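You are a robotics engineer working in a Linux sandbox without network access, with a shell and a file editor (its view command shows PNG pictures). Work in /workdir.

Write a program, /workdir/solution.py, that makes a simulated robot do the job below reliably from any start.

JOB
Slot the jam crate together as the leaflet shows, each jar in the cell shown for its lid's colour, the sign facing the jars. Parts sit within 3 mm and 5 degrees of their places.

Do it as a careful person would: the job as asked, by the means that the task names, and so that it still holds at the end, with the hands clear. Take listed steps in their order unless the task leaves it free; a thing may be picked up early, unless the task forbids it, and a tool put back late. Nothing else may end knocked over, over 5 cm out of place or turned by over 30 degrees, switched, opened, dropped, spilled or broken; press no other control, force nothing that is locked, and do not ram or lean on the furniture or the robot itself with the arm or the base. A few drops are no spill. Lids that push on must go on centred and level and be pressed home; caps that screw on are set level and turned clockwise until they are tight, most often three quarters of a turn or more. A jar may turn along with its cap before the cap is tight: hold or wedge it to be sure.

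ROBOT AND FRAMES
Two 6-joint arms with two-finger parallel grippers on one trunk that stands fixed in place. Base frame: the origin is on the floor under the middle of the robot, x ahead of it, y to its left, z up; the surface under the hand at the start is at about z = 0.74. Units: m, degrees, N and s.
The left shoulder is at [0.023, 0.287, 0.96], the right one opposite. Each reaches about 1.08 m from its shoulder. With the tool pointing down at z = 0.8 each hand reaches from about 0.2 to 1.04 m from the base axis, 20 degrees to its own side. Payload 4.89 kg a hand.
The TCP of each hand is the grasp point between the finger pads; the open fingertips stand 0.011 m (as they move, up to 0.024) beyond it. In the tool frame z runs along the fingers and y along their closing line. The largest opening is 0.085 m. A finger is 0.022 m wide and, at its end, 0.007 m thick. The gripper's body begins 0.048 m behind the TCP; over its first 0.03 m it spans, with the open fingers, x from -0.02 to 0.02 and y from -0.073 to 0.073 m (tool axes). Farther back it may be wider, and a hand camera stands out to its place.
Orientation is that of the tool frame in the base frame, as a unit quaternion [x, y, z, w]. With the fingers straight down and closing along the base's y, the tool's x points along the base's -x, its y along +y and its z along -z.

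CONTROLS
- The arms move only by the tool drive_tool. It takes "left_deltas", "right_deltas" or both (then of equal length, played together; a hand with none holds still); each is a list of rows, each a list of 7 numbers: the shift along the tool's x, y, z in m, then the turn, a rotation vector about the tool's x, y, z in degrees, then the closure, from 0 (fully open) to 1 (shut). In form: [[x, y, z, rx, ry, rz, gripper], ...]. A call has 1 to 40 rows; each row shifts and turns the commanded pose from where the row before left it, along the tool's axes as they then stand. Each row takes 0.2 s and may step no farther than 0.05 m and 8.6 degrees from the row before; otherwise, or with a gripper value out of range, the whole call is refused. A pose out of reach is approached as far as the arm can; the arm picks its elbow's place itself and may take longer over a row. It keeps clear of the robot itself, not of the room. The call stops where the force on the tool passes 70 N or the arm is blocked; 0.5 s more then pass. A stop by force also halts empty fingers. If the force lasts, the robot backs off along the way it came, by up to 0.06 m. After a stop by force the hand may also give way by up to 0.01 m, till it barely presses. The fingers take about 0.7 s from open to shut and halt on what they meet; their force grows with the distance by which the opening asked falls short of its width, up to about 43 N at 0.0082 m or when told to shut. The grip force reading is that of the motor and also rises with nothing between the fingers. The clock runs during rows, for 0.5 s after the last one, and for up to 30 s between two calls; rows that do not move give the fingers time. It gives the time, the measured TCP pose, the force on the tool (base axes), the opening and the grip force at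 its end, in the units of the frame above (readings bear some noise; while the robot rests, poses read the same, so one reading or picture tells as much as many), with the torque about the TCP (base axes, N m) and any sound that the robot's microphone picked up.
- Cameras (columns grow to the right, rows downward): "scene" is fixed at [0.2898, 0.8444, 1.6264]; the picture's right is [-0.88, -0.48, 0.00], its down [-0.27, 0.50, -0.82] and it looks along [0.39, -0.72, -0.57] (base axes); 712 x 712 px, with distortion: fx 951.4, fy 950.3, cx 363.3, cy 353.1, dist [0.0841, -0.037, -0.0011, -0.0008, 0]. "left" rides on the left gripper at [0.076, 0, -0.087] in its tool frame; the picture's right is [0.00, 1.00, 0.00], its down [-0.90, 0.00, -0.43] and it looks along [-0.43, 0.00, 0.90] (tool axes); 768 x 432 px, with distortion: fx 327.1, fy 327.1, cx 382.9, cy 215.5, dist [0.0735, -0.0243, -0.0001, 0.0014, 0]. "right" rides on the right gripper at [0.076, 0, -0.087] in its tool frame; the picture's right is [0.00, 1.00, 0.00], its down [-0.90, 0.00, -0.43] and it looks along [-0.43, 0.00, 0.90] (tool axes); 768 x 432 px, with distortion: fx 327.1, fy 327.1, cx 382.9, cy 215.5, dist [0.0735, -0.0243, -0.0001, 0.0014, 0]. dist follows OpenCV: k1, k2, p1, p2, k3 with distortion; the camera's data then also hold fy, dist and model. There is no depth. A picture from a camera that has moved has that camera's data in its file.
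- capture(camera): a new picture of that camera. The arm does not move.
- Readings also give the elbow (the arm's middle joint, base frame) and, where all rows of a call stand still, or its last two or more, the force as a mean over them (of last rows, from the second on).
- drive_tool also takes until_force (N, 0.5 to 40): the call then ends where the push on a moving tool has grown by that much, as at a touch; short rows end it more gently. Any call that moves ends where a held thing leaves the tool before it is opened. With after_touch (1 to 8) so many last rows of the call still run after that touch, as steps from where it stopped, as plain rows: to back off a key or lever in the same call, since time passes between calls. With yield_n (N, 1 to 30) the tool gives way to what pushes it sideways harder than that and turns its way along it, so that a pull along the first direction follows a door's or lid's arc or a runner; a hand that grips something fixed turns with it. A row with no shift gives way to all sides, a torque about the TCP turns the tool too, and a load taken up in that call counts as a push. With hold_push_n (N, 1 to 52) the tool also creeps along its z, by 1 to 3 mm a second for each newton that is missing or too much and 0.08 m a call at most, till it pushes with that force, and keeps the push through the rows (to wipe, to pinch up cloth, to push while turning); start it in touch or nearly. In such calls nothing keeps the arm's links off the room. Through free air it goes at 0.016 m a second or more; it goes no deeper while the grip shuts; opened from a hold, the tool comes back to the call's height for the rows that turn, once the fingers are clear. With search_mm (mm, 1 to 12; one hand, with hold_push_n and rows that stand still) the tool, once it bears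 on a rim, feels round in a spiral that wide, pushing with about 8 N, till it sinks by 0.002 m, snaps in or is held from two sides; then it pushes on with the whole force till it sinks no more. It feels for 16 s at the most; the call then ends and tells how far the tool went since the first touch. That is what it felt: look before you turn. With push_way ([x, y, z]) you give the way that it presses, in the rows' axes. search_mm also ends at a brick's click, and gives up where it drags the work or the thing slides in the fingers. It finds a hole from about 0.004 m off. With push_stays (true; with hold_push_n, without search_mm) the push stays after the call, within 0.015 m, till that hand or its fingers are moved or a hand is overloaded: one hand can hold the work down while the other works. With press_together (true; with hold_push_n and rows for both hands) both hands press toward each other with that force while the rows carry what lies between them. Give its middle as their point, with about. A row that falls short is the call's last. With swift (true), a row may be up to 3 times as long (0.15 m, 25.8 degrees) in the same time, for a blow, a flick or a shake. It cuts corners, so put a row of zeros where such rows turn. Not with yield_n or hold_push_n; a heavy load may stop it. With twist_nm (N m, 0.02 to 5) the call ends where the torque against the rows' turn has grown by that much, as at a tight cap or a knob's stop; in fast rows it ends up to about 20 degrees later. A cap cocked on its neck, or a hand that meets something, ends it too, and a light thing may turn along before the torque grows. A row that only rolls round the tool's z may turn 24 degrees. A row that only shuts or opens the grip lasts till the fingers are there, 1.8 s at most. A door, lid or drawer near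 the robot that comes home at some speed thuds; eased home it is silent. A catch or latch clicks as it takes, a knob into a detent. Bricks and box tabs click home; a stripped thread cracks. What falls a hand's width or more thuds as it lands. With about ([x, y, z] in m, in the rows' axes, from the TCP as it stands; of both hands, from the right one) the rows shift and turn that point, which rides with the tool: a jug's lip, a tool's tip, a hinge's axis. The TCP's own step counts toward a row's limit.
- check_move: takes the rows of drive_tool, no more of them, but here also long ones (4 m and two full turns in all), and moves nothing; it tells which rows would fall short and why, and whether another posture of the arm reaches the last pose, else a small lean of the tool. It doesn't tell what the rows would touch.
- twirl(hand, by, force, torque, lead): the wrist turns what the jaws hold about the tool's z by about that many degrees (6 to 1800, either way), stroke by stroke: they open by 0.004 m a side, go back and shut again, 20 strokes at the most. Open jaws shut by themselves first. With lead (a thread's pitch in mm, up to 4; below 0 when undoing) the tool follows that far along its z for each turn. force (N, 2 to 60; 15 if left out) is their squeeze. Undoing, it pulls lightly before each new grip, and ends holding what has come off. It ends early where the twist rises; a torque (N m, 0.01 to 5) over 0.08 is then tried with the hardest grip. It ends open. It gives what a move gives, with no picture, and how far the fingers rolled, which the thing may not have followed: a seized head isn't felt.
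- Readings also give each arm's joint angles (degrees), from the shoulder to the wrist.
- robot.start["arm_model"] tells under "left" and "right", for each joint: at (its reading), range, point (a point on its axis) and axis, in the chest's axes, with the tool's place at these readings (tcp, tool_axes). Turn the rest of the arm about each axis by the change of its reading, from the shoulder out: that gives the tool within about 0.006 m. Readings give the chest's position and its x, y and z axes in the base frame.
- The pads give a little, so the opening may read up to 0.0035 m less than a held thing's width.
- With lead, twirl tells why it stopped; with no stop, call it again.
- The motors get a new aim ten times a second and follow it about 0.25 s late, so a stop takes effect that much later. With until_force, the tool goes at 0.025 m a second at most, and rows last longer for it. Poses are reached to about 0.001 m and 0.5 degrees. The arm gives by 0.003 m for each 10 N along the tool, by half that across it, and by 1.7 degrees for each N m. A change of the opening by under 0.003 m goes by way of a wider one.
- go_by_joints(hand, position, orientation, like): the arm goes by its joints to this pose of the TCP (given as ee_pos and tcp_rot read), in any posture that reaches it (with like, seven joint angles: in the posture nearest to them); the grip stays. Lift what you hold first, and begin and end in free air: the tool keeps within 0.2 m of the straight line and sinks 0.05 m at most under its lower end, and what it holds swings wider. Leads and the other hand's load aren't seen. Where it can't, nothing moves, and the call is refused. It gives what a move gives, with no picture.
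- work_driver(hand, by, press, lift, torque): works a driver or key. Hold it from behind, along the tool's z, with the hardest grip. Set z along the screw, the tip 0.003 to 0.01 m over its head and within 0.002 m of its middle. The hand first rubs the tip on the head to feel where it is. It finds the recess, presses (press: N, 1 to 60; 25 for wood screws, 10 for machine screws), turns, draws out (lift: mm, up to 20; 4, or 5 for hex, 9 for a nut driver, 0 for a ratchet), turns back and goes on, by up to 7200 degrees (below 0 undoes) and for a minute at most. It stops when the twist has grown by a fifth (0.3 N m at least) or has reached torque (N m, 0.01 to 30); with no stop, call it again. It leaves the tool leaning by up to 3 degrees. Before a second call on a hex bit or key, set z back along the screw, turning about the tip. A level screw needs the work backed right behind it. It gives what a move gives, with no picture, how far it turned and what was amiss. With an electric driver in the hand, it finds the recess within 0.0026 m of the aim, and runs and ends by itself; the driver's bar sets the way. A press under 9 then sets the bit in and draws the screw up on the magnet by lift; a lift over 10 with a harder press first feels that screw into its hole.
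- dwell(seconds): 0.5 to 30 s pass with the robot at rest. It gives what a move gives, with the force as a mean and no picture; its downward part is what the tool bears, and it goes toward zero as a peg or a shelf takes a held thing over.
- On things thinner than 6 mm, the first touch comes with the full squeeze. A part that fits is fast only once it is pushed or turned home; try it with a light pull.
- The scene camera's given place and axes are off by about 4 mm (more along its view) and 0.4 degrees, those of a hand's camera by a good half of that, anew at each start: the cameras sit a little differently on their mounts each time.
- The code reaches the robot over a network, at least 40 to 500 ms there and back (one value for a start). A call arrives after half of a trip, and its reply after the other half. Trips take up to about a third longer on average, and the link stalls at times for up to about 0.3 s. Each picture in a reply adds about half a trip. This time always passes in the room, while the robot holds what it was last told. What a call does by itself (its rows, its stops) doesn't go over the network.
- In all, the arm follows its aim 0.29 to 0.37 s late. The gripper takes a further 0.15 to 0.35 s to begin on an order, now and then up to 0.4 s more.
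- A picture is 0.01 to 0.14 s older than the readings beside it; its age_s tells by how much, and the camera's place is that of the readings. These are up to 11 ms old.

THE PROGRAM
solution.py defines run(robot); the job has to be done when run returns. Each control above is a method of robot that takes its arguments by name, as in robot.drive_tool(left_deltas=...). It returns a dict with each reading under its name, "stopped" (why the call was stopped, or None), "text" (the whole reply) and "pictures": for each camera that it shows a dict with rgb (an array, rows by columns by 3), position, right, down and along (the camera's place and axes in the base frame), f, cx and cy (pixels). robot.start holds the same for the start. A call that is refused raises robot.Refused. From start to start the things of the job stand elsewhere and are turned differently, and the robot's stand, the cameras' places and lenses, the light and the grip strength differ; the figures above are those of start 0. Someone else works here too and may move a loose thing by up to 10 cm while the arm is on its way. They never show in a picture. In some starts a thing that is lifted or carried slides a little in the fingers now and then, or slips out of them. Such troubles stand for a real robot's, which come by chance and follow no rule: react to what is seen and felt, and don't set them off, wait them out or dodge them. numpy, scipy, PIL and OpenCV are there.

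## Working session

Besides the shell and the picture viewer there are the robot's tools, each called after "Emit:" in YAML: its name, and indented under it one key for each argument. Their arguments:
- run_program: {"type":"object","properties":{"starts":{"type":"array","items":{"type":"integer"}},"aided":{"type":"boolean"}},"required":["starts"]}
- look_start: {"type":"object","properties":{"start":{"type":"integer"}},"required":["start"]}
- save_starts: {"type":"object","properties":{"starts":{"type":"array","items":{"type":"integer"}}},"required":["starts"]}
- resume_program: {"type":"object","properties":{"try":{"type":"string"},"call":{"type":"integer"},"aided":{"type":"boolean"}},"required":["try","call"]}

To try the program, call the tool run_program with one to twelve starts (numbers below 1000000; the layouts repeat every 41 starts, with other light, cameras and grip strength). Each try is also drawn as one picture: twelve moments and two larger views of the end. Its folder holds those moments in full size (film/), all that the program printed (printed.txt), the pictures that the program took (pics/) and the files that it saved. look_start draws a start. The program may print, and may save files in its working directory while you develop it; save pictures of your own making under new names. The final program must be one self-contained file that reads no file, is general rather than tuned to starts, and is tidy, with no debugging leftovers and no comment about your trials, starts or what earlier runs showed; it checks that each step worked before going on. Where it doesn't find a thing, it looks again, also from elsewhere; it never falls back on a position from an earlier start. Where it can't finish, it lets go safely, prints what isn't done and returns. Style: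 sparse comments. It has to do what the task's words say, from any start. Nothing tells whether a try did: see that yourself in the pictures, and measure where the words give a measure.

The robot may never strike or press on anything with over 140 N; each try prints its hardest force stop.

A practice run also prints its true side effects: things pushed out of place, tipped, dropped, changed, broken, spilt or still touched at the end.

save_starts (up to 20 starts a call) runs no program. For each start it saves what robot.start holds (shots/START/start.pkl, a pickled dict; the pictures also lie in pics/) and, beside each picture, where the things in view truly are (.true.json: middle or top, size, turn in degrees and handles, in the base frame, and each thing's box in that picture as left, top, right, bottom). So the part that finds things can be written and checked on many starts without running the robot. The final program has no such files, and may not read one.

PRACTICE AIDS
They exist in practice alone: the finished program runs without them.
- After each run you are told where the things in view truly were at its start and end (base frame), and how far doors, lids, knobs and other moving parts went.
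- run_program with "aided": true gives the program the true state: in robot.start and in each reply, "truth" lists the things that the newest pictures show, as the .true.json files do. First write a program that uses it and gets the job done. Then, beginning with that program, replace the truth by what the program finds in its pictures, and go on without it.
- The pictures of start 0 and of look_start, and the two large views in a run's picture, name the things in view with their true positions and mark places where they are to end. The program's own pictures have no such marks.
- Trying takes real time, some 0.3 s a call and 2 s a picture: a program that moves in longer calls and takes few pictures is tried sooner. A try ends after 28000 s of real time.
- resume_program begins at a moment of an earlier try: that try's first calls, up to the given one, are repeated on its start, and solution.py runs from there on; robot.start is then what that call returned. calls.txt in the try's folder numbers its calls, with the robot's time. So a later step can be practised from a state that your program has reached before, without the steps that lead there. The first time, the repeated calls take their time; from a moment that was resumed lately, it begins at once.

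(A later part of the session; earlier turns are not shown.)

```bash
cd /workdir && cat src/c_hand.py src/d_grips.py
```

```text
# ---------------------------------------------------------------- moving a hand

CAMERA = np.array([76.0, 0.0, -87.0])
GAZES = unit(np.array([[-0.3, 0, 1], [-0.3, 0.55, 1], [-0.3, -0.55, 1]]))


def between(start, goal, shares, axis=-UP, extra_turns=0):
    """Poses on the way; the tool axis given swings the short way while the tool twists about it."""
    a, b = start[:3, :3] @ axis, goal[:3, :3] @ axis
    normal = np.cross(a, b)
    swing = unit(normal) * np.degrees(np.arctan2(np.linalg.norm(normal), a @ b))
    twist = rotvec(inverse(turn(*swing) @ start) @ goal) @ axis + 360 * extra_turns
    path = turn(*np.outer(swing, shares)) @ start @ turn(*np.outer(axis * twist, shares))
    path[:, :3, 3] = start[:3, 3] + np.outer(shares, goal[:3, 3] - start[:3, 3])
    return path


def paces(start, goal, step, angle=8):
    return max(np.linalg.norm(goal[:3, 3] - start[:3, 3]) / step, np.linalg.norm(rotvec(inverse(start) @ goal)) / angle)


def line(start, goal, step):
    count = max(1, int(np.ceil(paces(start, goal, step) - 1e-6)))
    return list(between(start, goal, np.arange(1, count + 1) / count))


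class Hand:
    """An arm with its gripper and camera. aim is the commanded tool pose, at the measured one."""

    def __init__(self, robot, side):
        self.robot, self.side, self.name, self.lost = robot, side, side + " hand", False
        self.mount, self.closure, self.load, self.hold = EYE4, 0.0, None, None
        self.read(robot.start)
        self.aim = self.at
        self.home = looking_down(450, 480 if side == "left" else -480, 1060)

    def read(self, reply):
        axes = Rotation.from_quat(reply[self.side + "_tcp_rot"]).as_matrix()
        self.at = pose(1000 * np.array(reply[self.side + "_ee_pos"]), axes)
        self.opening = float(np.clip(1000 * reply[self.side + "_grip_width"], 0, 85))
        self.joints = list(reply[self.side + "_joint angles"])
        self.balls = gripper(self.opening)
        self.skin = np.vstack([self.balls[:, :3] + side * self.balls[:, 3:] for side in (-1, 1)])
        if self.load:
            self.load.at = self.at @ self.hold

    def distance(self, points):
        gaps = np.linalg.norm(points[..., None, :] - apply(self.at, self.balls[:, :3]), axis=-1) - self.balls[:, 3]
        return gaps.min(-1)

    def hides(self, eye, points):
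        return shadowed(eye, points, apply(self.at, self.balls[:, :3]), self.balls[:, 3] + 1.5)

    def look(self):
        return View(self.robot.capture(camera=self.side)["pictures"][self.side], self)

    def gap(self, T, things, opening=None, skip=0):
        """Clearance of the hand at tool poses T, leaving out its first balls."""
        balls = (self.balls if opening is None else gripper(opening))[skip:]
        points = np.concatenate([apply(T, balls[:, :3]), arm_state(self.side, T)[3][..., None, :]], -2)
        return clearance(points, np.r_[balls[:, 3], 62], things)

    def check_load(self):
        if self.load and self.opening < 0.6 * self.width:
            part, self.load = self.load, None
            part.lost = True
            raise Setback(f"the {part.name} slipped out")

    def drive(self, poses, **options):
        """Runs one row for each pose; tells whether the run was stopped."""
        for first in range(0, len(poses), 40):
            chunk = [self.aim, *poses[first:first + 40]]
            steps = [inverse(a) @ b for a, b in zip(chunk, chunk[1:])]
            rows = [[*map(float, s[:3, 3] / 1000), *map(float, rotvec(s)), self.closure] for s in steps]
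            reply = self.robot.drive_tool(**{self.side + "_deltas": rows}, **options)
            self.read(reply)
            self.aim = chunk[-1]
            stopped = bool(reply["stopped"])
            if stopped or "hold_push_n" in options or paces(self.at, self.aim, 4, 2) > 1:
                self.aim = self.at
            self.check_load()
            if stopped:
                return True
        return False

    def move(self, goal, step=25, **options):
        return self.drive(line(self.aim, goal, step), **options)

    def settle(self, goal):
        """Goes the last bit to goal by the joints, which is more exact than rows."""
        if paces(self.at, goal, 15, 6) > 1:
            self.move(goal, 10)
        try:
            self.read(self.robot.go_by_joints(
                hand=self.side, position=(goal[:3, 3] / 1000).tolist(),
                orientation=Rotation.from_matrix(goal[:3, :3]).as_quat().tolist(), like=self.joints))
            self.aim = goal
        except self.robot.Refused:
            self.move(goal @ inverse(self.at) @ self.aim)
        self.check_load()

    def open(self, opening):
        self.load, self.closure = None, float(np.clip(1 - opening / 85.3, 0, 1))
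        if abs(self.opening - opening) > 1:
            self.drive([self.aim])

    def shut(self):
        self.closure = 1.0
        self.drive([self.aim])

    def room(self, T, things):
        """How much more clearance there is at tool poses T than a passage needs."""
        spare = self.gap(T, things) - 10
        if self.load:
            sag = 7 if self.load.kind == "jar" else 24
            points = apply(T @ self.hold, self.load.skin)
            points = np.concatenate([points, points - sag * UP], -2)
            spare = np.minimum(spare, clearance(points, 0, things) - 7)
        return spare

    def route(self, goal, things, extra_turns, detour):
        """A path to goal, raised where things are in the way; None if the arm cannot follow it."""
        axis = self.hold[:3, 2] if self.load and tilt(self.load.at) < 30 else -UP
        probe = between(self.aim, goal, np.linspace(0, 1, 25), axis, extra_turns)
        count = int(sum(paces(a, b, 10, 3) for a, b in zip(probe, probe[1:])) + abs(detour) / 8) + 3
        shares = np.linspace(0, 1, count)
        path = between(self.aim, goal, shares, axis, extra_turns)
        roll = arm_state(self.side, path)[2]
        if abs(np.diff(roll)).max() > 90 or abs(roll[1:]).max() > max(171, abs(roll[0]) + 1):
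            return None
        sideways = unit(np.cross(goal[:3, 3] - self.aim[:3, 3], UP))
        path[:, :3, 3] += np.outer(np.sin(np.pi * shares) * detour, sideways)
        inward = unit(([60, self.home[1, 3], 0] - path[:, :3, 3]) * [1, 1, 0])
        apart = abs(np.arange(count)[:, None] - np.arange(count))
        todo = np.arange(count)
        for _ in range(70):
            lack = np.zeros((2, count))
            lack[:, todo] = -self.room(path[todo], things), 3 - arm_state(self.side, path[todo])[0]
            lack = np.where(lack > 0, lack + 2, 0)
            todo = np.nonzero(lack.any(0))[0]
            if not len(todo):
                break
            path[:, :3, 3] += lack[0, :, None] * UP + lack[1, :, None] * inward
        else:
            return None
        path[:, 2, 3] = (path[:, 2, 3] - 14 * np.maximum(apart - 2, 0)).max(1)
        path[:, :3, 3] += np.maximum(3 - arm_state(self.side, path)[0], 0)[:, None] * inward
        return path

    def travel(self, goal, things):
        """Goes to goal through free air; a jar is carried by the lowest way."""
        things = [t for t in things if t is not self and t is not self.load]
        carrying = self.load and self.load.kind == "jar"
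        for turns in (0, -1, 1):
            paths = [self.route(goal, things, turns, d) for d in ((0, -45, 45, -100, 100) if carrying else (0,))]
            paths = [p for p in paths if p is not None]
            if paths:
                break
        else:
            raise Setback(f"no way for the {self.name}")
        path = min(paths, key=lambda p: ((p[:, 2, 3] - p[:, 2, 3].min() + 20) ** 2).sum())
        poses = line(self.aim, path[0], 15) + [path[0]] if paces(self.aim, path[0], 3) > 1 else []
        for T in [*path[2:-1:2], path[-1]] if self.load else [*path[3:-1:3], path[-1]]:
            poses += line(poses[-1] if poses else self.aim, T, 45)
        if paces(path[-1], goal, 3) > 1:
            poses += [path[-1]] + line(path[-1], goal, 12)
        if self.drive(poses + line(poses[-1], goal, 12)) or paces(self.at, goal, 12, 6) > 1:
            raise Setback(f"the {self.name} was held up")

    def viewpoint(self, target, distance, things, way=-UP, yaw=None, sidelong=False):
        """A tool pose from which the camera sees target, looking about along way."""
        things = [t for t in things if t is not self]
        yaws, leans, sides, spots = grid(np.arange(0, 360, 12), np.arange(-40, 57, 8), np.arange(-48, 49, 12),
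                                         range(3 if sidelong else 1))
        T = looking_down(0, 0, 0, yaws, leans) @ turn(x=sides)
        gaze = np.einsum("nij,nj->ni", T[:, :3, :3], GAZES[spots])
        T[:, :3, 3] = target - distance * gaze - T[:, :3, :3] @ CAMERA
        reach, _, roll, _ = arm_state(self.side, T)
        cost = np.degrees(np.arccos(np.clip(gaze @ unit(way), -1, 1))) + 0.3 * tilt(T @ turn(x=180))
        cost += 0.3 * np.maximum(40 - reach, 0)
        if yaw is None:
            cost += 0.06 * abs(roll - arm_state(self.side, self.at)[2]) + 0.04 * abs(roll)
        else:
            cost += 0.5 * abs((yaws - yaw + 180) % 360 - 180)
        T = T[np.argsort(cost)]
        T = T[reachable(self.side, T, 12)]
        for first in range(0, len(T), 100):
            clear = np.nonzero(self.gap(T[first:first + 100], things) > 18)[0]
            if len(clear):
                return T[first + clear[0]]
        raise Setback(f"no viewpoint for the {self.name}")


# ---------------------------------------------------------------- grips

FIRM, FAIR = 55, 115  # highest cost of a grip for fitting a part, and for moving it


class Grips:
    """Tool poses in the frame of a part, with the width that each spans and a cost."""

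    def __init__(self, poses, widths, costs):
        order = np.argsort(costs, kind="stable")
        self.poses, self.costs = poses[order], costs[order]
        self.widths = np.broadcast_to(widths, costs.shape)[order]

    def __add__(self, other):
        return Grips(*(np.concatenate([getattr(g, k) for g in (self, other)]) for k in ("poses", "widths", "costs")))


def jar_grips():
    yaw, lean = grid(np.arange(0, 360, 15), np.arange(-56, 57, 7))
    tip = -16 + 4 * abs(np.sin(np.radians(lean)))
    return Grips(looking_down(0, 0, tip, yaw, lean) @ shift(z=-fingertip(44)), 44.0, abs(lean) * 1.0)


def face_grips(panel):
    """Grips through the panel's thickness."""
    panel = Panel(panel.name, panel.kind)
    panel.at = EYE4
    reach = (panel.half - 10) // 10 * 10
    depths = (11, 4, 20, 29, 36) if panel.body < 50 else (11, 4, 40, 65, 90, 116, 123)
    x, depth, lean, yaw = grid(np.arange(-reach, reach + 1, 10), depths, np.arange(-180, 180, 10), (0, 180))
    T = shift(x, 0, -depth) @ turn(y=lean) @ looking_down(0, 0, 0, yaw)
    px, pz = grid((-9, -3, 3, 9), np.arange(-11, 23, 5))
    covered = (panel.distance(apply(T, np.c_[px, 0 * px, pz])) < 0).mean(1)
    behind = apply(T, np.array([(px, 0, pz) for px in (-20, -8, 8, 20) for pz in (-26, -40, -60)] + [CAMERA, (0, 0, -14)]))
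    good = (covered > 0.45) & (panel.distance(behind).min(1) > 0)
    cost = 0.5 * abs(x) + 0.7 * np.minimum(abs(lean), 50 + 0.1 * abs(lean)) + 1.5 * np.minimum(abs(depth - 11), 10)
    return Grips(T[good], 6.0, cost[good])


def edge_grips(panel):
    """Grips across a panel, or across a tab of the sign, for one that lies or leans on its face."""
    places = {"cross": [(x, -20, 40) for x in (-70, -12, 12, 70)] + [(x, -25.5, 51) for x in (-40, 40)],
              "long": [(x, -20, 40) for x in (-103, -78, -54, -12, 0, 12, 54, 78, 103)],
              "sign": [(x, -128.5, 28) for x in (-40, 40)]}[panel.kind]
    k, face, yaw, slant, lean, spare = grid(range(len(places)), (-90, 90), (0, 180), np.arange(-45, 46, 7.5),
                                            (0,) if panel.kind == "sign" else (0, -10, 10), (0, 1, 2.2))
    x, z, width = np.array(places)[k].T
    sine, cosine = abs(np.sin(np.radians(slant))), np.cos(np.radians(slant))
    if panel.kind == "sign":
        z, yaw, beyond = z - (11 + 3 * sine) / cosine, yaw + 90, 2.2 - 10 * sine
    else:
        beyond, width = width / 2 * sine + 3 * cosine - 0.8 - 0.19 * abs(lean), np.round(width * cosine + 6 * sine)
    T = shift(x, 0, z) @ turn(x=face + slant) @ looking_down(0, 0, 0, yaw, lean) @ shift(z=beyond - spare - fingertip(width))
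    return Grips(T, width, 120 + 0.2 * abs(x) + np.maximum(abs(x) - 60, 0) + 2 * abs(slant) + 3 * abs(lean) + 12 * spare)


def wide(width):
    """Opening with which the fingers go round a thing of this width."""
    return width + (14 if width < 42 else 18)


def strain(side, T):
    reach, bend, roll, _ = arm_state(side, T)
    return 0.8 * np.maximum(30 - reach, 0) + 0.03 * abs(roll) + 0.3 * np.maximum(abs(roll) - 140, 0)


def fitness(hand, T, width, things, rise):
    """Cost of working at tool poses T with the fingers just open; infinite where it cannot be done."""
    cost = np.full(len(T), np.inf)
    raised, backed = shift(z=rise) @ T, T @ shift(z=-45)
    for w in set(width):
        ok = (width == w) & reachable(hand.side, T) & reachable(hand.side, raised, 4) & reachable(hand.side, backed, 4)
        if ok.any():
            gap = np.min([hand.gap(P, things, o) for P, o in
                          ((T[ok], w), (T[ok], wide(w)), (T[ok] @ shift(z=-22), wide(w)), (backed[ok], wide(w)))], axis=0)
            cost[ok] = np.where(gap > 0.3, strain(hand.side, raised[ok]) + 4 * np.maximum(4.5 - gap, 0), np.inf)
    return cost


def best_goal(hand, grip, width, goals, things):
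    """Cost and index of the goal pose that suits this grip best."""
    T = goals @ grip
    cost = fitness(hand, T, np.full(len(T), width), things, 55)
    if hand.load:
        cost += 0.04 * abs(arm_state(hand.side, T)[2] - arm_state(hand.side, hand.at)[2])
    return cost.min(), int(cost.argmin())


def best_grip(hand, part, grips, goals, things, limit=np.inf):
    """Pose and width of the best grip that takes the part where it is and suits one of goals."""
    best = (np.inf, None, None)
    able = reachable(hand.side, part.at @ grips.poses) & (grips.costs < limit)
    if goals is not None:
        able &= reachable(hand.side, goals[:, None] @ grips.poses).any(0)
    able = np.nonzero(able)[0]
    for first in range(0, len(able), 80):
        batch = able[first:first + 80]
        if grips.costs[batch[0]] > best[0]:
            break
        costs = grips.costs[batch] + fitness(hand, part.at @ grips.poses[batch], grips.widths[batch], things, 25)
        for cost, k in sorted(zip(costs, batch))[:12 if part.kind == "jar" else 80]:
            if cost < best[0]:
                cost += 0 if goals is None else best_goal(hand, grips.poses[k], grips.widths[k], goals, things)[0]
                if cost < best[0]:
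                    best = (cost, grips.poses[k], grips.widths[k])
    return best[1:]


def meeting(giver, taker, grip):
    """Where between the arms the giver can hold its load for the taker's grip; None if nowhere."""
    yaw, lean, side = grid(np.arange(0, 360, 15), np.arange(-60, 61, 15), np.arange(-60, 61, 15))
    at = looking_down(0, 0, 0, yaw, lean) @ turn(x=side) @ giver.hold
    at[:, :3, 3] = [720, 0, 960] + at[:, :3, 2] * giver.load.depth / 2
    able, cost, inmost = reachable(taker.side, at @ grip @ shift(z=-110)), 0, 0
    for hand, T in ((giver, at @ inverse(giver.hold)), (taker, at @ grip)):
        outward = np.sign(hand.home[1, 3])
        inmost += np.minimum(outward * (T @ shift(z=-242))[:, 1, 3], outward * arm_state(hand.side, T)[3][:, 1])
        able &= reachable(hand.side, T, 20) & (T[:, 2, 2] < -0.3)
        cost += strain(hand.side, T) + 30 * T[:, 2, 2] + 0.5 * np.maximum(abs(arm_state(hand.side, T)[1] - 90) - 50, 0)
    cost = np.where(able & (inmost > 230), cost - 0.1 * inmost, np.inf)
    return at[cost.argmin()] if cost.min() < np.inf else None
```

```bash
cd /workdir && sed -n 1,360p src/e_job.py
```

```text
# ---------------------------------------------------------------- the job

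LOOKOUTS = ((700, 300), (720, 50), (800, 200), (620, 450), (640, -100),
            (700, -330), (820, -400), (740, -80), (640, -520), (860, -250), (620, -150))
PACKING = (("end", "cross"), ("end", "cross"), ("short divider", "cross"), ("short divider", "cross"),
           ("side", "long"), ("side", "long"), ("long divider", "long"), ("sign", "sign"))
PLAN = (("green", "blue", "purple"), ("red", "orange", "yellow"))
SPINS = turn(z=np.arange(0, 360, 15))
FLIPS = turn(z=np.array([0, 180]))
SIGN_SEAT = shift(0, 94, 127)[None]


def cross_seat(u):
    return shift(u, 0, 40) @ turn(z=90) @ FLIPS


def long_seat(v):
    return shift(0, v, 40) @ FLIPS


def cell_seat(row, column):
    return shift(66 * (column - 1), 33 - 66 * row, 76) @ SPINS


def frame(holder):
    return holder.at if holder else EYE4


def seat_error(part, goals):
    """Distance of the part's middle from its place, and its angle to it."""
    middle = np.array([[0, 0, -part.depth / 2]])
    distance = np.linalg.norm(apply(goals, middle)[:, 0] - apply(part.at, middle), axis=1)
    off = inverse(goals) @ part.at
    angle = tilt(off) if part.kind == "jar" else np.linalg.norm(rotvec(off), axis=1)
    k = np.argmin(distance + angle)
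    return distance[k], angle[k]


class Job:
    def __init__(self, robot):
        self.left, self.right = self.hands = Hand(robot, "left"), Hand(robot, "right")
        self.base, self.rack, self.board = make_base(), make_rack(), slab("board", -130, 130, -90, 90, 8)
        self.panels = [Panel(*entry) for entry in PACKING]
        self.jars = [Jar(colour) for colour in HUES]
        self.holder = dict.fromkeys(self.panels, self.rack)
        self.grips = {p.kind: face_grips(p) + edge_grips(p) for p in self.panels[3::2]} | {"jar": jar_grips()}
        self.done, self.overviews, self.stands = set(), [], {}

    def things(self, *without):
        everything = [self.base, self.rack, self.board, *self.panels, *self.jars, *self.hands]
        return [t for t in everything if t.at is not None and not t.lost and t not in without]

    def contents(self, holder):
        return [part for part, where in self.holder.items() if where is holder]

    def other(self, hand):
        return self.left if hand is self.right else self.right

    def bearer(self, part):
        return next((hand for hand in self.hands if hand.load is part), None)

    def retire(self, hand):
        if paces(hand.at, hand.home, 60, 400) > 1:
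            hand.travel(hand.home, self.things())

    def look_at(self, hand, target, distance, way=-UP, yaw=None):
        hand.travel(hand.viewpoint(target, distance, self.things(), way, yaw), self.things())
        return hand.look()

    # ------------------------------------------------------------ finding things

    def overview(self, hand, x, y, height=1130):
        if np.linalg.norm(self.other(hand).at[:2, 3] - [x, y]) < 400:
            self.retire(self.other(hand))
        if not hand.load:
            hand.open(85)
        hand.travel(looking_down(x, y, height), self.things())
        self.overviews.append(hand.look())
        return self.overviews[-1]

    def spot_jars(self):
        """Finds the jars in the overviews by their shape and shares the lid colours out among them."""
        things = self.things(*self.jars, *self.hands)
        found = standing_jars(self.overviews, things)
        tints = [list(lid_tint(jar, self.overviews, things + found).values()) for jar in found]
        tints = np.reshape(tints, (-1, len(HUES)))
        for jar in self.jars:
            jar.at, jar.lost = None, True
        fits = np.array([match(jar, self.overviews, things + found) for jar in found])
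        for i, k in zip(*linear_sum_assignment(tints * fits[:, None], maximize=True)):
            if tints[i, k] > (0.15 if len(found) == len(HUES) else 0.5):
                self.jars[k].at, self.jars[k].lost = found[i].at, False

    def survey(self, height):
        self.overviews, self.rack.at, self.rack.lost = [], EYE4, False
        for panel, y in zip(self.panels, SLOTS):
            panel.at = shift(0, y, panel.depth)
        packed = together(self.rack, self.panels)
        in_rack = [panel.at for panel in self.panels]
        for thing in (packed, self.base, self.rack, *self.panels):
            thing.at = None
        self.retire(self.right)
        for x, y in LOOKOUTS[:5]:
            self.overview(self.left, x, y, height)
            if (len(self.overviews) > 1 and (packed.at is not None or spot(packed, TABLE + 8, self.overviews, 0.45))
                    and spot(self.base, TABLE + 12, self.overviews, 0.5, [packed])):
                break
        else:
            raise Setback("the base or the rack of panels was not found")
        self.rack.at = packed.at
        for panel, T in zip(self.panels, in_rack):
            panel.at = self.rack.at @ T
        self.tune(self.left)
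        self.sight(self.rack, self.overviews, 8)
        self.sight(self.rack, [self.look_at(self.left, self.rack.at[:3, 3], 300)], 4)
        face_sign(self.panels[-1], self.overviews, self.things(*self.hands))
        for k, (x, y) in enumerate(LOOKOUTS[5:]):
            self.overview(self.right, x, y, height)
            if k >= 1 and self.board.at is None:
                spot(self.board, TABLE + 8, self.overviews[-2:], 0.48, [self.base, self.rack])
            if k >= 2:
                self.spot_jars()
                if not any(jar.lost for jar in self.jars):
                    break
        self.tune(self.right)
        self.spot_jars()
        if self.board.at is not None:
            align(self.board, self.overviews, (7, 7, 0, 0, 0, 2), self.things(*self.hands))

    def tune(self, hand):
        """Calibrates a hand's camera on the base."""
        self.retire(self.other(hand))
        views = []
        for more in (((-80, 290, 0, 0), (-80, 220, 0.6, -70), (0, 230, 0.6, 0), (80, 220, 0.6, 70), (80, 200, 0, 0)),
                     ((40, 260, 0.3, 0), (-40, 260, 0.3, 0))):
            for yaw, distance, slant, bearing in more:
                centre = self.base.at[:3, 3]
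                outward = np.degrees(np.arctan2(centre[1] - hand.home[1, 3], centre[0]))
                way = slant * turn(z=outward + bearing)[:3, 0] - UP
                views.append(self.look_at(hand, centre, distance, way, outward + 180 + yaw))
            if calibrate(hand, self.base, views):
                return best_fit(self.base, self.base.at @ FLIPS, views, (1, 1, 0, 0, 0, 0.4))
        raise Setback(f"the camera of the {hand.name} could not be calibrated")

    def group(self, holder):
        """One model of a holder with its panels, and the things that may hide it."""
        panels = [part for part in self.contents(holder) if part.kind != "jar"]
        return together(holder, panels), self.things(holder, *panels)

    def shove(self, holder, at):
        change = at @ inverse(holder.at)
        for thing in (holder, *self.contents(holder)):
            thing.at = change @ thing.at

    def sight(self, holder, views, span=5):
        """Measures again where the base or the rack stands, with all that is in it."""
        group, things = self.group(holder)
        for size in (span, 25):
            group.at = holder.at
            if align(group, views, (size, size, 0, 0, 0, size / 3), things) > 0.4:
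                return self.shove(holder, group.at)
        holder.lost = True
        raise Setback(f"the {holder.name} is not where it was")

    def side_view(self, hand):
        """The other hand's picture, tied to the crate as this hand measured it; none if the crate is not seen."""
        view = self.other(hand).look()
        group, things = self.group(self.base)
        if align(group, [view], (5, 5, 4, 0, 0, 1), things) < 0.35:
            return []
        view.given = self.base.at @ inverse(group.at) @ view.given
        return [view]

    def confirm(self, part, views, span, slotted=False):
        """Measures a part near where it is thought to be; one in a slot can only shift along it."""
        before = part.at
        if (fit_jar if part.kind == "jar" else align)(part, views, span, self.things()) < 0.36:
            part.at, part.lost = before, not self.bearer(part)
            raise Setback(f"the {part.name} is not where it was")
        if slotted:
            part.at = before @ shift((inverse(before) @ part.at)[0, 3])

    def views_round(self, place):
        """Pictures of a place from above and from all sides."""
        hand = self.left if place[1] > -120 else self.right
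        for each in self.hands:
            each.move(shift(z=max(0, 960 - each.at[2, 3])) @ each.aim, 15)
        hand.open(85)
        self.retire(self.other(hand))
        ways = [-UP] + [0.6 * turn(z=bearing)[:3, 0] - UP for bearing in (0, 90, 180, -90)]
        views = [self.look_at(hand, np.array([*place[:2], TABLE + 25]), 370, way) for way in ways]
        for holder in (self.base, self.rack):
            if np.linalg.norm(holder.at[:2, 3] - place[:2]) < 220:
                self.sight(holder, views)
        return views

    def search(self, part):
        """Looks for a part round the place where it was last seen, then all over the table."""
        self.holder[part] = None
        places = [np.array([x, y, TABLE]) for x in (680, 920) for y in (-480, -220, 40, 300)]
        if part.at is not None:
            last = part.at[:3, 3]
            places = [last, last + [30, 30, 0]] + sorted(places, key=lambda p: np.linalg.norm(p - last))
        for place in places:
            if locate(part, self.views_round(place), self.things(*self.hands), place):
                return
        raise Failure(f"the {part.name} was not found")

    def refind(self, holder):
        hand = self.right if self.right.load else self.left
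        x, y, z = holder.at[:3, 3]
        for dx, dy in ((-60, 0), (-100, 80), (-100, -80)):
            group, other = self.group(holder)[0], self.rack if holder is self.base else self.base
            if spot(group, z, [self.overview(hand, x + dx, y + dy)], 0.45, [other]):
                holder.lost = False
                return self.shove(holder, group.at)
        raise Setback(f"the {holder.name} was not found")

    def inspect(self, parts):
        """Measures parts that stand together from all sides; those that do not show are lost."""
        views = self.views_round(np.mean([part.at[:3, 3] for part in parts], axis=0))
        for part in parts:
            if part.kind == "long":
                slide(part, views, 75, self.things())
            elif part.kind == "sign":
                face_sign(part, views, self.things())
            with contextlib.suppress(Setback):
                self.confirm(part, views, (4, 4, 3, 3, 3, 0) if part.kind == "jar" else (3, 3, 4, 3, 2, 1))

    # ------------------------------------------------------------ handling things

    def lookout(self, hand, goal):
        """Where the free hand sees the face of a panel that the other brings to goal."""
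        target = goal[:3, 3] - 15 * UP
        bearing = np.radians(np.arange(20, 111, 10)) * (1 if hand is self.left else -1)
        ways = np.c_[np.cos(bearing), np.sin(bearing), 0 * bearing]
        way = ways[np.argmax(abs(ways @ goal[:3, 1]))]
        keep_out = Solid("", [(-150, 150, -150, 150, 0, 600)], rectangle(-150, 150, -150, 150, 0) +
                         rectangle(-150, 150, -150, 150, 600), shift(*target[:2], TABLE))
        things = self.things(hand, hand.load) + [keep_out]
        return self.other(hand).viewpoint(target, 390, things, way - 0.85 * UP, sidelong=True)

    def grasp(self, hand, part, grip, width):
        """Closes the hand on a part, checking before and after that the part is there."""
        holder, by_faces = self.holder.get(part), width < 10
        hand.open(wide(width))
        hand.travel(part.at @ grip @ shift(z=-50), self.things())
        views, planned = [hand.look()], part.at
        if holder:
            self.sight(holder, views)
        if part.kind == "jar":
            self.confirm(part, views, (8, 8, 2, 3, 3, 0))
            if seat_error(part, planned[None])[1] > 6:
                raise Setback(f"the {part.name} leans another way")
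        elif by_faces:
            self.confirm(part, views, (4 * (part.kind != "long"), 2.5, 0, 0, 0, 1), slotted=bool(holder))
        else:
            self.confirm(part, views, (3, 0, 3, 0, 1.5, 0))
        goal, expected = part.at @ grip, part.at
        hand.settle(goal @ shift(z=-45))
        stopped = hand.move(goal, 5, until_force=6)
        try:
            if paces(hand.at, goal, 3 if stopped else 5, 3) > 1:
                part.lost = not self.bearer(part)
                raise Setback(f"the fingers did not get round the {part.name}")
            if part.kind == "jar":
                self.confirm(part, [hand.look()], (4, 4, 1, 1, 1, 0))
                if seat_error(part, expected[None])[0] > 5.5:
                    raise Setback(f"the {part.name} has shifted")
            elif not by_faces:
                hand.settle(goal)
            hand.shut()
            if abs(hand.opening - width) > (2.5 if by_faces else 4 if part.kind == "jar" else 9):
                hand.open(wide(width))
                part.lost = not self.bearer(part)
                raise Setback(f"the {part.name} was not gripped")
        except Setback:
            hand.move(hand.aim @ shift(z=-50), 12)
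            raise
        off = inverse(hand.at) @ part.at @ grip
        hand.load, hand.width, self.holder[part] = part, width, None
        hand.hold = nudge([off[0, 3], 0, off[2, 3], 0, rotvec(off)[1], 0]) @ inverse(grip)

    def take(self, part, holder, seats):
        """Picks the part up; gives the hand, and whether the grip is good only for a resting place."""
        hands = (self.right, self.left) if part.kind == "jar" else self.hands
        things, source = self.things(part, *self.hands), self.holder.get(part)
        for aim, hand in itertools.product(("seat", "rest", "anywhere"), hands):
            where, places = self.rests(part) if aim == "rest" else (holder, seats)
            goals = None if aim == "anywhere" else frame(where) @ places
            limit = np.inf if goals is None else FIRM if where is self.base else FAIR
            grip, width = best_grip(hand, part, self.grips[part.kind], goals, things, limit)
            if grip is not None:
                if source is not self.rack or hand is self.right or holder is self.rack:
                    self.retire(self.other(hand))
                self.grasp(hand, part, grip, width)
                if source is self.rack:
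                    self.drag(hand, source)
                self.lift(hand, 8 if source is self.base or part.kind == "jar" else 3)
                return hand, aim != "seat"
        try:
            self.rake(part) or self.clear_round(part)
        finally:
            part.lost = True
        raise Setback(f"the {part.name} cannot be gripped")

    def can_grip(self, part, *without):
        things = self.things(part, *self.hands, *without)
        return any(best_grip(hand, part, self.grips[part.kind], None, things)[0] is not None for hand in self.hands)

    def rake(self, part):
        """Slides a lying panel with the fingertips to the nearest place where it can be gripped."""
        if part.kind == "jar" or abs(part.at[2, 1]) < 0.8:
            return False
        things, trial = self.things(part, *self.hands), Panel(part.name, part.kind)
        x, lean, yaw = grid((0, -12, 12, -45, 45), (0, -20, 20), np.arange(0, 360, 30) + heading(part.at))
        spots = apply(part.at, np.c_[x, 0 * x, 0 * x - part.body / 2]) + 3 * UP
        tools = looking_down(*spots.T, yaw, lean) @ shift(z=-fingertip(0))
        least = min(clearance(apply(part.at, part.skin), 0, things), 0) - 2
        for distance, bearing in itertools.product((30, 50, 80, 120), np.arange(0, 360, 45) + heading(part.at)):
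            way = np.array(line(EYE4, shift(*distance * turn(z=bearing)[:3, 0]), 10))
            trial.at = way[-1] @ part.at
            if (clearance(apply(way @ part.at, part.skin), 0, things).min() < least
                    or self.over_table(apply(trial.at, part.skin)).mean() < 0.9 or not self.can_grip(trial, part)):
                continue
            for hand in self.hands:
                passes = shift(z=3) @ way[:, None] @ tools
                good = (reachable(hand.side, passes) & (hand.gap(passes, things, 0) > 1)).all(0)
                if good.any():
                    self.retire(self.other(hand))
                    hand.shut()
                    hand.travel(shift(z=40) @ tools[good][0], self.things())
                    hand.move(shift(z=-48) @ hand.aim, 3, until_force=3)
                    hand.move(way[-1] @ hand.aim, 4, hold_push_n=4, push_way=(-hand.aim[2, :3]).tolist())
                    hand.move(shift(z=60) @ hand.aim, 12)
                    part.at = trial.at
                    return True
        return False

    def clear_round(self, part):
        """Moves away the one loose neighbour that keeps the hands from a part."""
        for other in self.contents(self.rack) + [jar for jar in self.jars if not self.holder.get(jar)]:
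            if other is not part and not other.lost and self.can_grip(part, other):
                where, places = self.rests(other)
                away = np.linalg.norm((frame(where) @ places - other.at)[:, :2, 3], axis=1) > 50
                if away.any():
                    return self.bring(other, where, places[away])

    def lift(self, hand, pull):
        """Draws the load up with at most pull newtons, rocking it where it jams."""
        part, start = hand.load, hand.aim
        foot, rise = hand.at @ hand.hold @ shift(z=9 - part.depth), shift(z=12 if part.kind == "jar" else 24)
        for rock in (0, 2.5, -2.5):
            if rock:
                hand.move(foot @ turn(x=rock) @ inverse(foot) @ start, 8)
            if not hand.move(rise @ hand.aim, 4, until_force=pull):
                return
        hand.move(start, 8)
```

```bash
cd /workdir && sed -n 361,701p src/e_job.py; cat src/z_debug.py; cat build.sh
```

```text
        self.let_go(hand)
        raise Setback(f"the {part.name} is stuck")

    def let_go(self, hand):
        hand.load.lost = True
        hand.open(wide(hand.width))
        hand.move(hand.aim @ shift(z=-60), 12)

    def drag(self, hand, holder):
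        """Slides a holder to the stand chosen for it, by the panel that the hand holds in it."""
        start, way = hand.at, (self.stands.get(holder, holder.at) - holder.at)[:3, 3]
        if np.linalg.norm(way) > 8:
            hand.move(shift(*way) @ hand.aim, 5, until_force=20)
        change = shift(*(hand.at - start)[:2, 3])
        self.shove(holder, change @ holder.at)
        return change

    def hand_over(self, giver, holder, seats):
        """Passes a panel to the other hand, in a grip that gets it further."""
        taker, part = self.other(giver), giver.load
        grips, things, options = self.grips[part.kind], self.things(part, *self.hands), []
        theirs, own = gripper(wide(6)), gripper(wide(giver.width))
        for grip, cost in zip(grips.poses[grips.costs < FAIR], grips.costs):
            points = apply(giver.hold @ grip @ shift(z=np.array([0, -25, -50, -90])), theirs[:, :3])
            if (np.linalg.norm(points[..., None, :] - own[:, :3], axis=-1) - own[:, 3] - theirs[:, 3:]).min() > 7:
                direct = best_goal(taker, grip, 6.0, frame(holder) @ seats, things)[0] if cost < FIRM else np.inf
                resting = best_goal(taker, grip, 6.0, self.rack.at @ self.rests(part)[1], things)[0]
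                options.append((cost + min(direct, resting + 60, 200), grip))
                if len(options) == 60:
                    break
        for _, grip in sorted(options, key=lambda o: o[0]):
            at = meeting(giver, taker, grip)
            if at is not None:
                break
        else:
            raise Setback(f"the {part.name} cannot be handed over")
        self.retire(taker)
        giver.travel(at @ inverse(giver.hold), self.things())
        taker.open(wide(6))
        taker.travel(part.at @ grip @ shift(z=-110), self.things())
        self.check_hold(giver, [giver.look(), taker.look()])
        self.grasp(taker, part, grip, 6.0)
        giver.open(wide(giver.width))
        giver.move(giver.aim @ shift(z=-90), 12)
        self.retire(giver)

    def put_down(self, hand):
        """Lays the load on a free place on the table and lets go."""
        part = hand.load
        with contextlib.suppress(Setback):
            tool = pose(axes=hand.aim[:3, :3]) if part.kind == "jar" else looking_down(0, 0, 0, heading(hand.aim))
            points = apply(tool @ hand.hold, part.skin)
            spot = self.free_spot(part, hand.side)[:3, 3] - [*points.mean(0)[:2], points[:, 2].min() - 40]
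            hand.travel(shift(*spot) @ tool, self.things())
        if hand.load:
            hand.move(shift(z=TABLE - 20 - apply(part.at, part.skin)[:, 2].min()) @ hand.aim, 3, until_force=4)
        self.let_go(hand)

    def check_hold(self, hand, views):
        """Measures how the load lies in the fingers, in case it has slid."""
        part, pivot, results = hand.load, pose(inverse(hand.hold)[:3, 3]), []
        if part.kind == "jar":
            spans, pivot = ((2.5, 1, 2.5, 0, 2, 0), (7, 1, 7, 0, 6, 0), (6, 3, 6, 12, 14, 0)), inverse(hand.hold)
        elif hand.width > 10:
            spans = (3, 3, 2, 6, 1, 4), (10, 8, 4, 30, 1, 15)
        else:
            x = part.kind != "long"
            spans = (2.5 * x, 1, 2.5, 0, 2, 0.5), (12 * x, 1, 28, 0, 14, 0.5)
        for span, bonus in zip(spans, (0.03, 0, -0.05)):
            part.at = hand.at @ hand.hold
            results.append((align(part, views, span, self.things(), pivot) + bonus, part.at))
        quality, part.at = max(results, key=lambda r: r[0])
        if part.kind == "long" and len(views) > 1:
            slide(part, views, 30, self.things())
            quality = align(part, views, (1, 0.5, 1, 0, 1, 0.3), self.things(), pivot)
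        if quality > 0.3:
            hand.hold = inverse(hand.at) @ part.at
        part.at = hand.at @ hand.hold

    def place(self, hand, holder, seat):
        """Lowers the load to its seat (in the holder's frame, or the room's)."""
        part = hand.load
        is_jar, tabs = part.kind == "jar", holder is self.base and part.kind in ("cross", "sign")
        entry = 11 if tabs else {None: 0, self.rack: 18, self.base: 40}[holder]
        aside, watched = 12 if tabs else 0, holder is self.base and not is_jar
        rims = [] if is_jar else [(entry, 1)] + watched * [(entry if tabs else 19, 0)]

        def tool(height, x=0.0, y=0.0):
            return frame(holder) @ seat @ shift(x, y, height) @ inverse(hand.hold)

        def measure():
            views = [hand.look()]
            if holder:
                self.sight(holder, views)
            bare = together(self.base, [])
            if tabs and align(bare, views, (1, 1, 0, 0, 0, 0.4), self.things(holder)) > 0.45:
                self.shove(holder, bare.at)
            self.check_hold(hand, views + (self.side_view(hand) if watched else []))

        def height():
            return hand.at[2, 3] - tool(0)[2, 3]

        free = self.other(hand)
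        lookout = self.lookout(hand, holder.at @ seat) if watched else free.home
        moves = paces(free.at, lookout, 70, 25) > 1
        if moves:
            self.retire(free)
        hand.travel(tool(entry + (15 if is_jar else 32), y=aside), self.things())
        if moves and watched:
            free.open(85)
            free.travel(lookout, self.things())
        measure()
        for along in (0, 0, 3.5, -3.5, 7, -7) if part.kind == "long" else (0, 0, 0, 0):
            if not is_jar:
                hand.move(tool(entry + 6, along, aside), 5, until_force=5)
                measure()
            hand.settle(tool(entry + 4, along))
            hand.move(tool(-4, along), 2.5 if is_jar else 1.5, until_force=3 if is_jar else 5)
            for level, axis in rims:
                if abs(height() - level) < 5:
                    self.wiggle(hand, (holder.at @ seat)[:3, axis])
                    hand.move(shift(z=-height() - 4) @ hand.aim, 1.5, until_force=5)
            if height() > 3:
                measure()
            if height() < 3:
                break
            hand.move(shift(z=entry + 6 - height()) @ hand.aim, 8)
        else:
            raise Setback(f"the {part.name} does not go in")
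        if watched:
            hand.move(shift(z=-8) @ hand.aim, 1, until_force=12)
        return tool(0) @ hand.hold

    def wiggle(self, hand, way):
        """Feels for the slot to and fro, pushing lightly."""
        push = (hand.aim[:3, :3].T @ -UP).tolist()
        start = hand.aim
        for first, last in ((0, 1.2), (1.2, -1.2), (-1.2, 2.8), (2.8, -2.8)):
            step = np.sign(last - first) * 0.3
            hand.drive([shift(*way * s) @ hand.aim for s in np.arange(step, last - first + step / 2, step)],
                       hold_push_n=4, push_way=push)
            if start[2, 3] - hand.at[2, 3] > 2.5:
                return

    def release(self, hand, holder, at):
        part = hand.load
        hand.open(hand.width + (9 if part.kind == "jar" else 12))
        part.at, self.holder[part] = at, holder
        hand.move(hand.aim @ shift(z=-55), 12)
        views = [hand.look()]
        if holder:
            self.sight(holder, views)
        if part.kind == "jar":
            self.confirm(part, views, (4, 4, 2, 2, 2, 0))
        elif holder is self.base:
            views += self.side_view(hand)
            slide(part, views, 75, self.things())
            self.confirm(part, views, (2, 3, 4, 3, 2, 1))
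        elif part.kind == "long":
            self.inspect([part])
        else:
            self.confirm(part, views, (4, 3, 0, 0, 0, 1), slotted=True)

    def seated(self, part, holder, seats, within=2.3):
        distance, angle = seat_error(part, frame(holder) @ seats)
        return not part.lost and distance < (within if holder is self.base else 12) and angle < 4.5

    def rests(self, part):
        """Where a part can be set down to be gripped anew."""
        if part.kind == "jar":
            return None, self.free_spot(part, "right") @ shift(z=part.depth) @ SPINS
        slots = shift(0, SLOTS, part.depth)
        free = clearance(apply(self.rack.at @ slots, part.skin), 0, self.things(part, self.rack, *self.hands)) > 7
        if not free.any():
            raise Setback(f"no free slot for the {part.name}")
        return self.rack, (slots[free, None] @ FLIPS).reshape(-1, 4, 4)

    def over_table(self, points):
        """Which points have wood under them in one of the overviews."""
        wood, points = np.zeros(len(points), bool), points * [1, 1, 0] + TABLE * UP
        for view in self.overviews:
            hue, saturation, _ = hsv(view.colours(points)).T
            wood |= view.sees(points) & (abs(hue - 36) < 20) & (saturation > 0.22)
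        return wood

    def free_spot(self, part, side, keep_out=()):
        """The nearest level place on the table or the board that has room for the part."""
        x, y = grid(np.arange(*TABLE_AREA[:2], 10), np.arange(*TABLE_AREA[2:], 10))
        a, radius = np.radians(np.arange(0, 360, 30)), part.skin[:, 0].max()
        places = np.c_[x, y, 0 * x + TABLE][reachable(side, looking_down(x, y, TABLE + 120, 90), 30)]
        rim = (places[:, None] + max(60, radius) * np.c_[np.cos(a), np.sin(a), 0 * a]).reshape(-1, 3)
        places = places[self.over_table(rim).reshape(-1, len(a)).all(1)]
        things = [*self.things(part, self.board, *self.hands), *keep_out]
        good = np.min([t.distance(places + 10 * UP) for t in things], axis=0) > max(65, radius + 10)
        if self.board.at is not None:
            edge = (abs(apply(inverse(self.board.at), places)[:, :2]) - self.board.high[0, :2]).max(1)
            places[edge < 0, 2] += 8
            good &= abs(edge) > 36
        if not good.any():
            raise Setback(f"no free place for the {part.name}")
        return shift(*min(places[good], key=lambda p: np.linalg.norm(p - part.at[:3, 3])))

    def deliver(self, hand, holder, seats, regrip):
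        """Takes the load to its seat, else to a resting place, else to the other hand."""
        part = hand.load
        for direct in (False,) if regrip else (True, False):
            where, places = (holder, seats) if direct else self.rests(part)
            cost, k = best_goal(hand, inverse(hand.hold), hand.width, frame(where) @ places, self.things(part, *self.hands))
            if cost < np.inf:
                at = self.place(hand, where, places[k])
                if where is self.base and part.kind == "cross":
                    at = self.drag(hand, where) @ at
                return self.release(hand, where, at)
        if part.kind == "jar":
            raise Setback(f"the {part.name} cannot be set down")
        self.hand_over(hand, holder, seats)

    def bring(self, part, holder, seats):
        """Works on a part until it is seen to sit in one of the seats."""
        failures, trouble = 0, None
        for _ in range(14):
            try:
                for thing in (self.base, self.rack):
                    if thing.lost:
                        self.refind(thing)
                        failures = 0
                hand, regrip = self.bearer(part), failures > 0
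                if hand and failures > 1:
                    self.put_down(hand)
                if not self.bearer(part):
                    failures = 0
                    if part.lost:
                        self.search(part)
                    if self.seated(part, holder, seats):
                        return self.book(part, holder, seats)
                    hand, regrip = self.take(part, holder, seats)
                self.deliver(hand, holder, seats, regrip)
                failures = 0
            except Setback as setback:
                failures, trouble = failures + 1, setback
        raise Failure(f"the {part.name} could not be put in place: {trouble}")

    def book(self, part, holder, seats):
        self.holder[part] = holder
        if holder is self.base and part.kind != "jar":
            part.at = min(holder.at @ seats, key=lambda T: paces(T, part.at, 1))

    # ------------------------------------------------------------ the order of work

    def better_stand(self):
        """The smallest move of the base that brings every place within easy reach, and the jars in its way."""
        seats = np.concatenate([cross_seat(u)[:1] for u in (-99, 99)] + [long_seat(v)[:1] for v in (-66, 66)] + [SIGN_SEAT])
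        lean, yaw = grid((-20, 0, 20), (0, 180))
        panel_tools = seats[:, None] @ looking_down(0, 0, 35, yaw, lean)
        lean, yaw = grid((-21, 0, 21), np.arange(0, 360, 30))
        jar_tools = np.array([cell_seat(r, c)[0] for r in (0, 1) for c in (0, 2)])[:, None] @ looking_down(0, 0, 70, yaw, lean)
        rim = apply(self.base.at, self.base.skin)
        fixed = [t for t in (self.rack, self.board) if t.at is not None]
        least = [min(t.distance(rim).min() - 1, 20) for t in fixed]
        options = []
        for dx, dy in zip(*grid(np.arange(0, -201, -10), np.arange(-80, 81, 10))):
            at = shift(dx, dy) @ self.base.at
            if reachable("left", at @ panel_tools, 12).any(1).all() and reachable("right", at @ jar_tools, 12).any(1).all():
                swept = np.concatenate([rim + [dx * s, dy * s, 0] for s in np.linspace(0, 1, 6)])
                if all(t.distance(swept).min() >= gap for t, gap in zip(fixed, least)):
                    jars = [j for j in self.jars if (dx or dy) and not j.lost and j.distance(swept + 10 * UP).min() < 25]
                    options.append((np.hypot(dx, dy) + 70 * len(jars), shift(dx, dy), jars))
        return min(options, key=lambda o: o[0])[1:] if options else (EYE4, [])

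    def make_room(self):
        """Chooses where the rack and the base are to stand, and moves the jars that are in the way."""
        lean, yaw = grid(np.arange(-40, 41, 10), (0, 180))
        sign_tools = self.panels[-1].at @ looking_down(0, 0, 14, yaw, lean)
        pull = next((x for x in (0, -15, -25) if reachable("left", shift(x) @ sign_tools, 12).any()), -32)
        if pull:
            self.stands[self.rack] = shift(pull) @ self.rack.at
        change, in_the_way = self.better_stand()
        self.stands[self.base] = change @ self.base.at
        lane = [Solid("", [(-118, 118, -85, 108, -12, 0)], self.base.lines, T)
                for T in line(self.base.at, self.stands[self.base], 40)]
        for jar in in_the_way:
            self.bring(jar, None, self.free_spot(jar, "right", lane) @ shift(z=jar.depth) @ SPINS)

    def fit(self, steps):
        """Does the steps, looks at the result from all sides and mends what is out of place."""
        for _ in range(3):
            for part, seats in steps:
                self.bring(part, self.base, seats)
                self.done.add(part)
            self.inspect([part for part, _ in steps])
            for part, seats in steps:
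                if self.seated(part, self.base, seats, 2.8):
                    self.book(part, self.base, seats)
                else:
                    self.done.discard(part)
            steps = [step for step in steps if step[0] not in self.done]
            if not steps:
                return
        raise Failure("some parts do not stay in place")

    def work(self):
        for height in (1130, 1080, 1160):
            with contextlib.suppress(Setback):
                self.survey(height)
                break
        else:
            raise Failure("the base and the rack of panels could not be made out")
        ends, dividers, sides, (spine, sign) = (self.panels[k:k + 2] for k in (0, 2, 4, 6))
        self.make_room()
        near = 1 if self.base.at[:2, 0] @ ([50, 480] - self.base.at[:2, 3]) > 0 else -1
        crosses = [(part, cross_seat(u * near)) for part, u in zip(ends + dividers, (99, -99, -33, 33))]
        for part, seats in crosses:
            self.bring(part, self.base, seats)
            self.done.add(part)
        self.stands.pop(self.base)
        self.bring(sign, self.rack, shift(0, SLOTS[0], sign.depth) @ FLIPS)  # it overhangs the long panels
        self.fit(crosses + [(spine, long_seat(0)), (sides[0], long_seat(-66)), (sides[1], long_seat(66))])
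        by_colour = {jar.colour: jar for jar in self.jars}
        columns = (0, 1, 2) if self.base.at[:2, 0] @ (self.right.home - self.base.at)[:2, 3] > 0 else (2, 1, 0)
        self.fit([(by_colour[PLAN[row][column]], cell_seat(row, column)) for row in (0, 1) for column in columns]
                 + [(sign, SIGN_SEAT)])

    def clear_hands(self):
        for hand in sorted(self.hands, key=lambda h: not h.load):
            with contextlib.suppress(Setback, hand.robot.Refused):
                if hand.load:
                    self.put_down(hand)
            with contextlib.suppress(Setback, hand.robot.Refused):
                self.retire(hand)


def run(robot):
    job = Job(robot)
    try:
        job.work()
        print("The crate is assembled and filled, and its sign is up.")
    except (Failure, Setback, robot.Refused) as trouble:
        print(f"Stopped: {trouble}.")
        print("Not in place:", ", ".join(part.name for part in job.panels + job.jars if part not in job.done))
    finally:
        job.clear_hands()


# ================================================================ development hooks (not in the final file)
import pickle as _pk, time as _tm, traceback as _tb
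np.set_printoptions(precision=1, suppress=True, linewidth=200)
_log = open('log.txt', 'w')
class _D: t = 0; depth = 0; n = 0; calls = 0; job = None; truth = {}; pics = []
def _say(*a):
    _log.write('%4d %6.1f ' % (_D.calls, _D.t) + ' ' * _D.depth + ' '.join(map(str, a)) + '\n'); _log.flush()
def _f(x):
    if isinstance(x, np.ndarray) and x.shape == (4, 4): return '<%s %s>' % (x[:3, 3], rotvec(x))
    if isinstance(x, np.ndarray): return str(x) if x.size < 7 else 'A%s' % (x.shape,)
    if isinstance(x, View): return 'v%d' % x.n
    if hasattr(x, 'name'): return x.name
    if isinstance(x, (list, tuple)): return '[' + ','.join(map(_f, x[:6])) + ']' if len(x) < 9 else '[..]'
    if isinstance(x, (float, np.floating)): return '%.2f' % x
    return str(x) if not callable(x) else 'fn'
def _wrap(cls, name):
    fn = getattr(cls, name)
    def w(self, *a, **k):
        _say(name, *([self.side] if isinstance(self, Hand) else []), *map(_f, a)); _D.depth += 1
        try: return fn(self, *a, **k)
        except Setback as e:
            if not getattr(e, 'said', 0): _say('SETBACK', e); e.said = 1
            raise
        finally: _D.depth -= 1
    setattr(cls, name, w)
for _n in 'survey tune search grasp place wiggle release bring lift rake clear_round hand_over put_down inspect refind'.split():
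    if hasattr(Job, _n): _wrap(Job, _n)
_align = align
def align(thing, views, span, things=(), pivot=EYE4):
    a = thing.at; q = _align(thing, views, span, things, pivot); d = inverse(a @ pivot) @ thing.at @ pivot
    import sys; who = sys._getframe(1).f_code.co_name
    if who in ('sight', 'confirm', 'check_hold', 'inspect', 'measure', 'side_view') or who == 'fit_jar' and sys._getframe(2).f_code.co_name == 'confirm':
        _say('  ', who, thing.name, _f(views), 'q%.2f' % q, d[:3, 3], rotvec(d), '@', thing.at[:3, 3], 'tilt %.1f' % tilt(thing.at))
    return q
_slide = slide
def slide(panel, views, reach, things=()):
    a = panel.at; r = _slide(panel, views, reach, things); _say('   slide', (inverse(a) @ panel.at)[0, 3].round(1)); return r
_loc = locate
def locate(part, views, things, place):
    r = _loc(part, views, things, place)
    _say('   locate', part.name, _f(views), r, *(['q%.2f' % match(part, views, things), apply(part.at, np.array([[0, 0, -part.depth / 2]]))[0], 'tilt %.1f pitch %.1f head %.0f' % (tilt(part.at), np.degrees(np.arcsin(part.at[2, 0])), heading(part.at))] if r else []))
    if _D.last.get('truth') and part.at is not None:
        key = part.name.split()[-1]
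        c = [(np.linalg.norm(1000 * np.array(t['centre']) - apply(part.at, np.array([[0, 0, -part.depth / 2]]))[0]), t['name'], t['centre'], t['tilt'], t['yaw']) for t in _D.last['truth'] if key in t['name']]
        if c: _say('    truth', *map(_f, min(c)))
    return r
_cal = calibrate
def calibrate(hand, base, views):
    r = _cal(hand, base, views); _say('calib', r, hand.mount[:3, 3], rotvec(hand.mount).round(2).tolist(), base.at[:3, 3], heading(base.at).round(2), [int(100 * match(base, [v])) for v in views]); return r
_look = Hand.look
def _look2(self):
    v = _look(self); v.n = _D.n; _D.n += 1
    d = {k: x for k, x in v.__dict__.items() if k not in ('slopes', 'hand', 'rgb')}
    d.update(side=self.side, mount=self.mount, png=cv2.imencode('.png', v.rgb)[1], truth=_D.last.get('truth'), call=_D.calls,
             world=[(t.name, getattr(t, 'kind', ''), t.at, getattr(t, 'lost', 0)) for t in [_D.job.base, _D.job.rack, _D.job.board] + _D.job.panels + _D.job.jars],
             hands=[(h.at, h.opening) for h in _D.job.hands])
    _pk.dump(d, open('v%d.pkl' % v.n, 'wb')); return v
Hand.look = _look2
class _R:
    def __init__(s, r): s.r = r; s.start = r.start; s.Refused = r.Refused
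    def __getattr__(s, n):
        def call(**k):
            _D.calls += 1
            try: r = getattr(s.r, n)(**k)
            except s.Refused as e: _say('REFUSED', n, str(e)[:300]); raise
            _D.last = r; _D.t = r.get('t', _D.t)
            side = k.get('hand') or ('left' if 'left_deltas' in k else 'right')
            if n == 'drive_tool' and (r['stopped'] or len(k) > 1):
                _say('   drive', side, len(k[side + '_deltas']), {a: b for a, b in k.items() if a[-6:] != 'deltas' and a != 'push_way'}, np.array(r[side + '_ee_pos']) * 1e3, 'F', r[side + '_contact_force'], 'w', r[side + '_grip_width'], (r['stopped'] or '')[:70])
            for key in r:
                if 'sound' in key or 'hear' in key or 'short' in key: _say('   ', key, r[key])
            return r
        return call
_DROP = @DROP@
_drive = Hand.drive
def _drive2(self, poses, **k):
    import sys
    f = sys._getframe(1); part = self.load
    if _DROP and part and f.f_code.co_name == 'travel' and f.f_back.f_code.co_name == 'place' and not hasattr(part, 'tested'):
        part.tested = True
        if _D.rng.random() < _DROP[1 if part.kind == 'jar' else 0]:
            n = max(1, int(len(poses) * _D.rng.uniform(0.1, 1.1)))
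            _drive(self, poses[:n]); _say('FORCED DROP', part.name, _f(part.at))
            self.load = None; self.closure = 1 - (self.opening + 6) / 85; _drive(self, [self.aim]); _drive(self, [self.aim] * 3)
            self.move(shift(z=25) @ self.aim) if part.kind == 'jar' else None
            part.lost = True; raise Setback('forced')
    return _drive(self, poses, **k)
Hand.drive = _drive2
_init = Job.__init__
def _init2(self, robot): _D.job = self; _init(self, robot); _D.rng = np.random.default_rng(int(1e4 * robot.start['left_ee_pos'][0] + 1e5 * robot.start['right_ee_pos'][2]) + (_DROP[2] if _DROP else 0))
Job.__init__ = _init2
_run = run
def run(robot):
    t0 = _tm.process_time()
    try: _run(_R(robot))
    except Exception: _say(_tb.format_exc()); print(_tb.format_exc()[-700:])
    _say('END cpu %.0f pics %d' % (_tm.process_time() - t0, _D.n)); print('t', _D.t, 'pics', _D.n, 'setbacks', open('log.txt').read().count('SETBACK'))
#!/bin/bash
cd /workdir
if [ "$1" = final ]; then cat src/[a-y]_*.py > solution.py; else cat src/[a-z]_*.py | sed "s/@DROP@/${1:-None}/" > solution.py; fi
python -c "import ast;ast.parse(open('solution.py').read())" && wc -l solution.py
```

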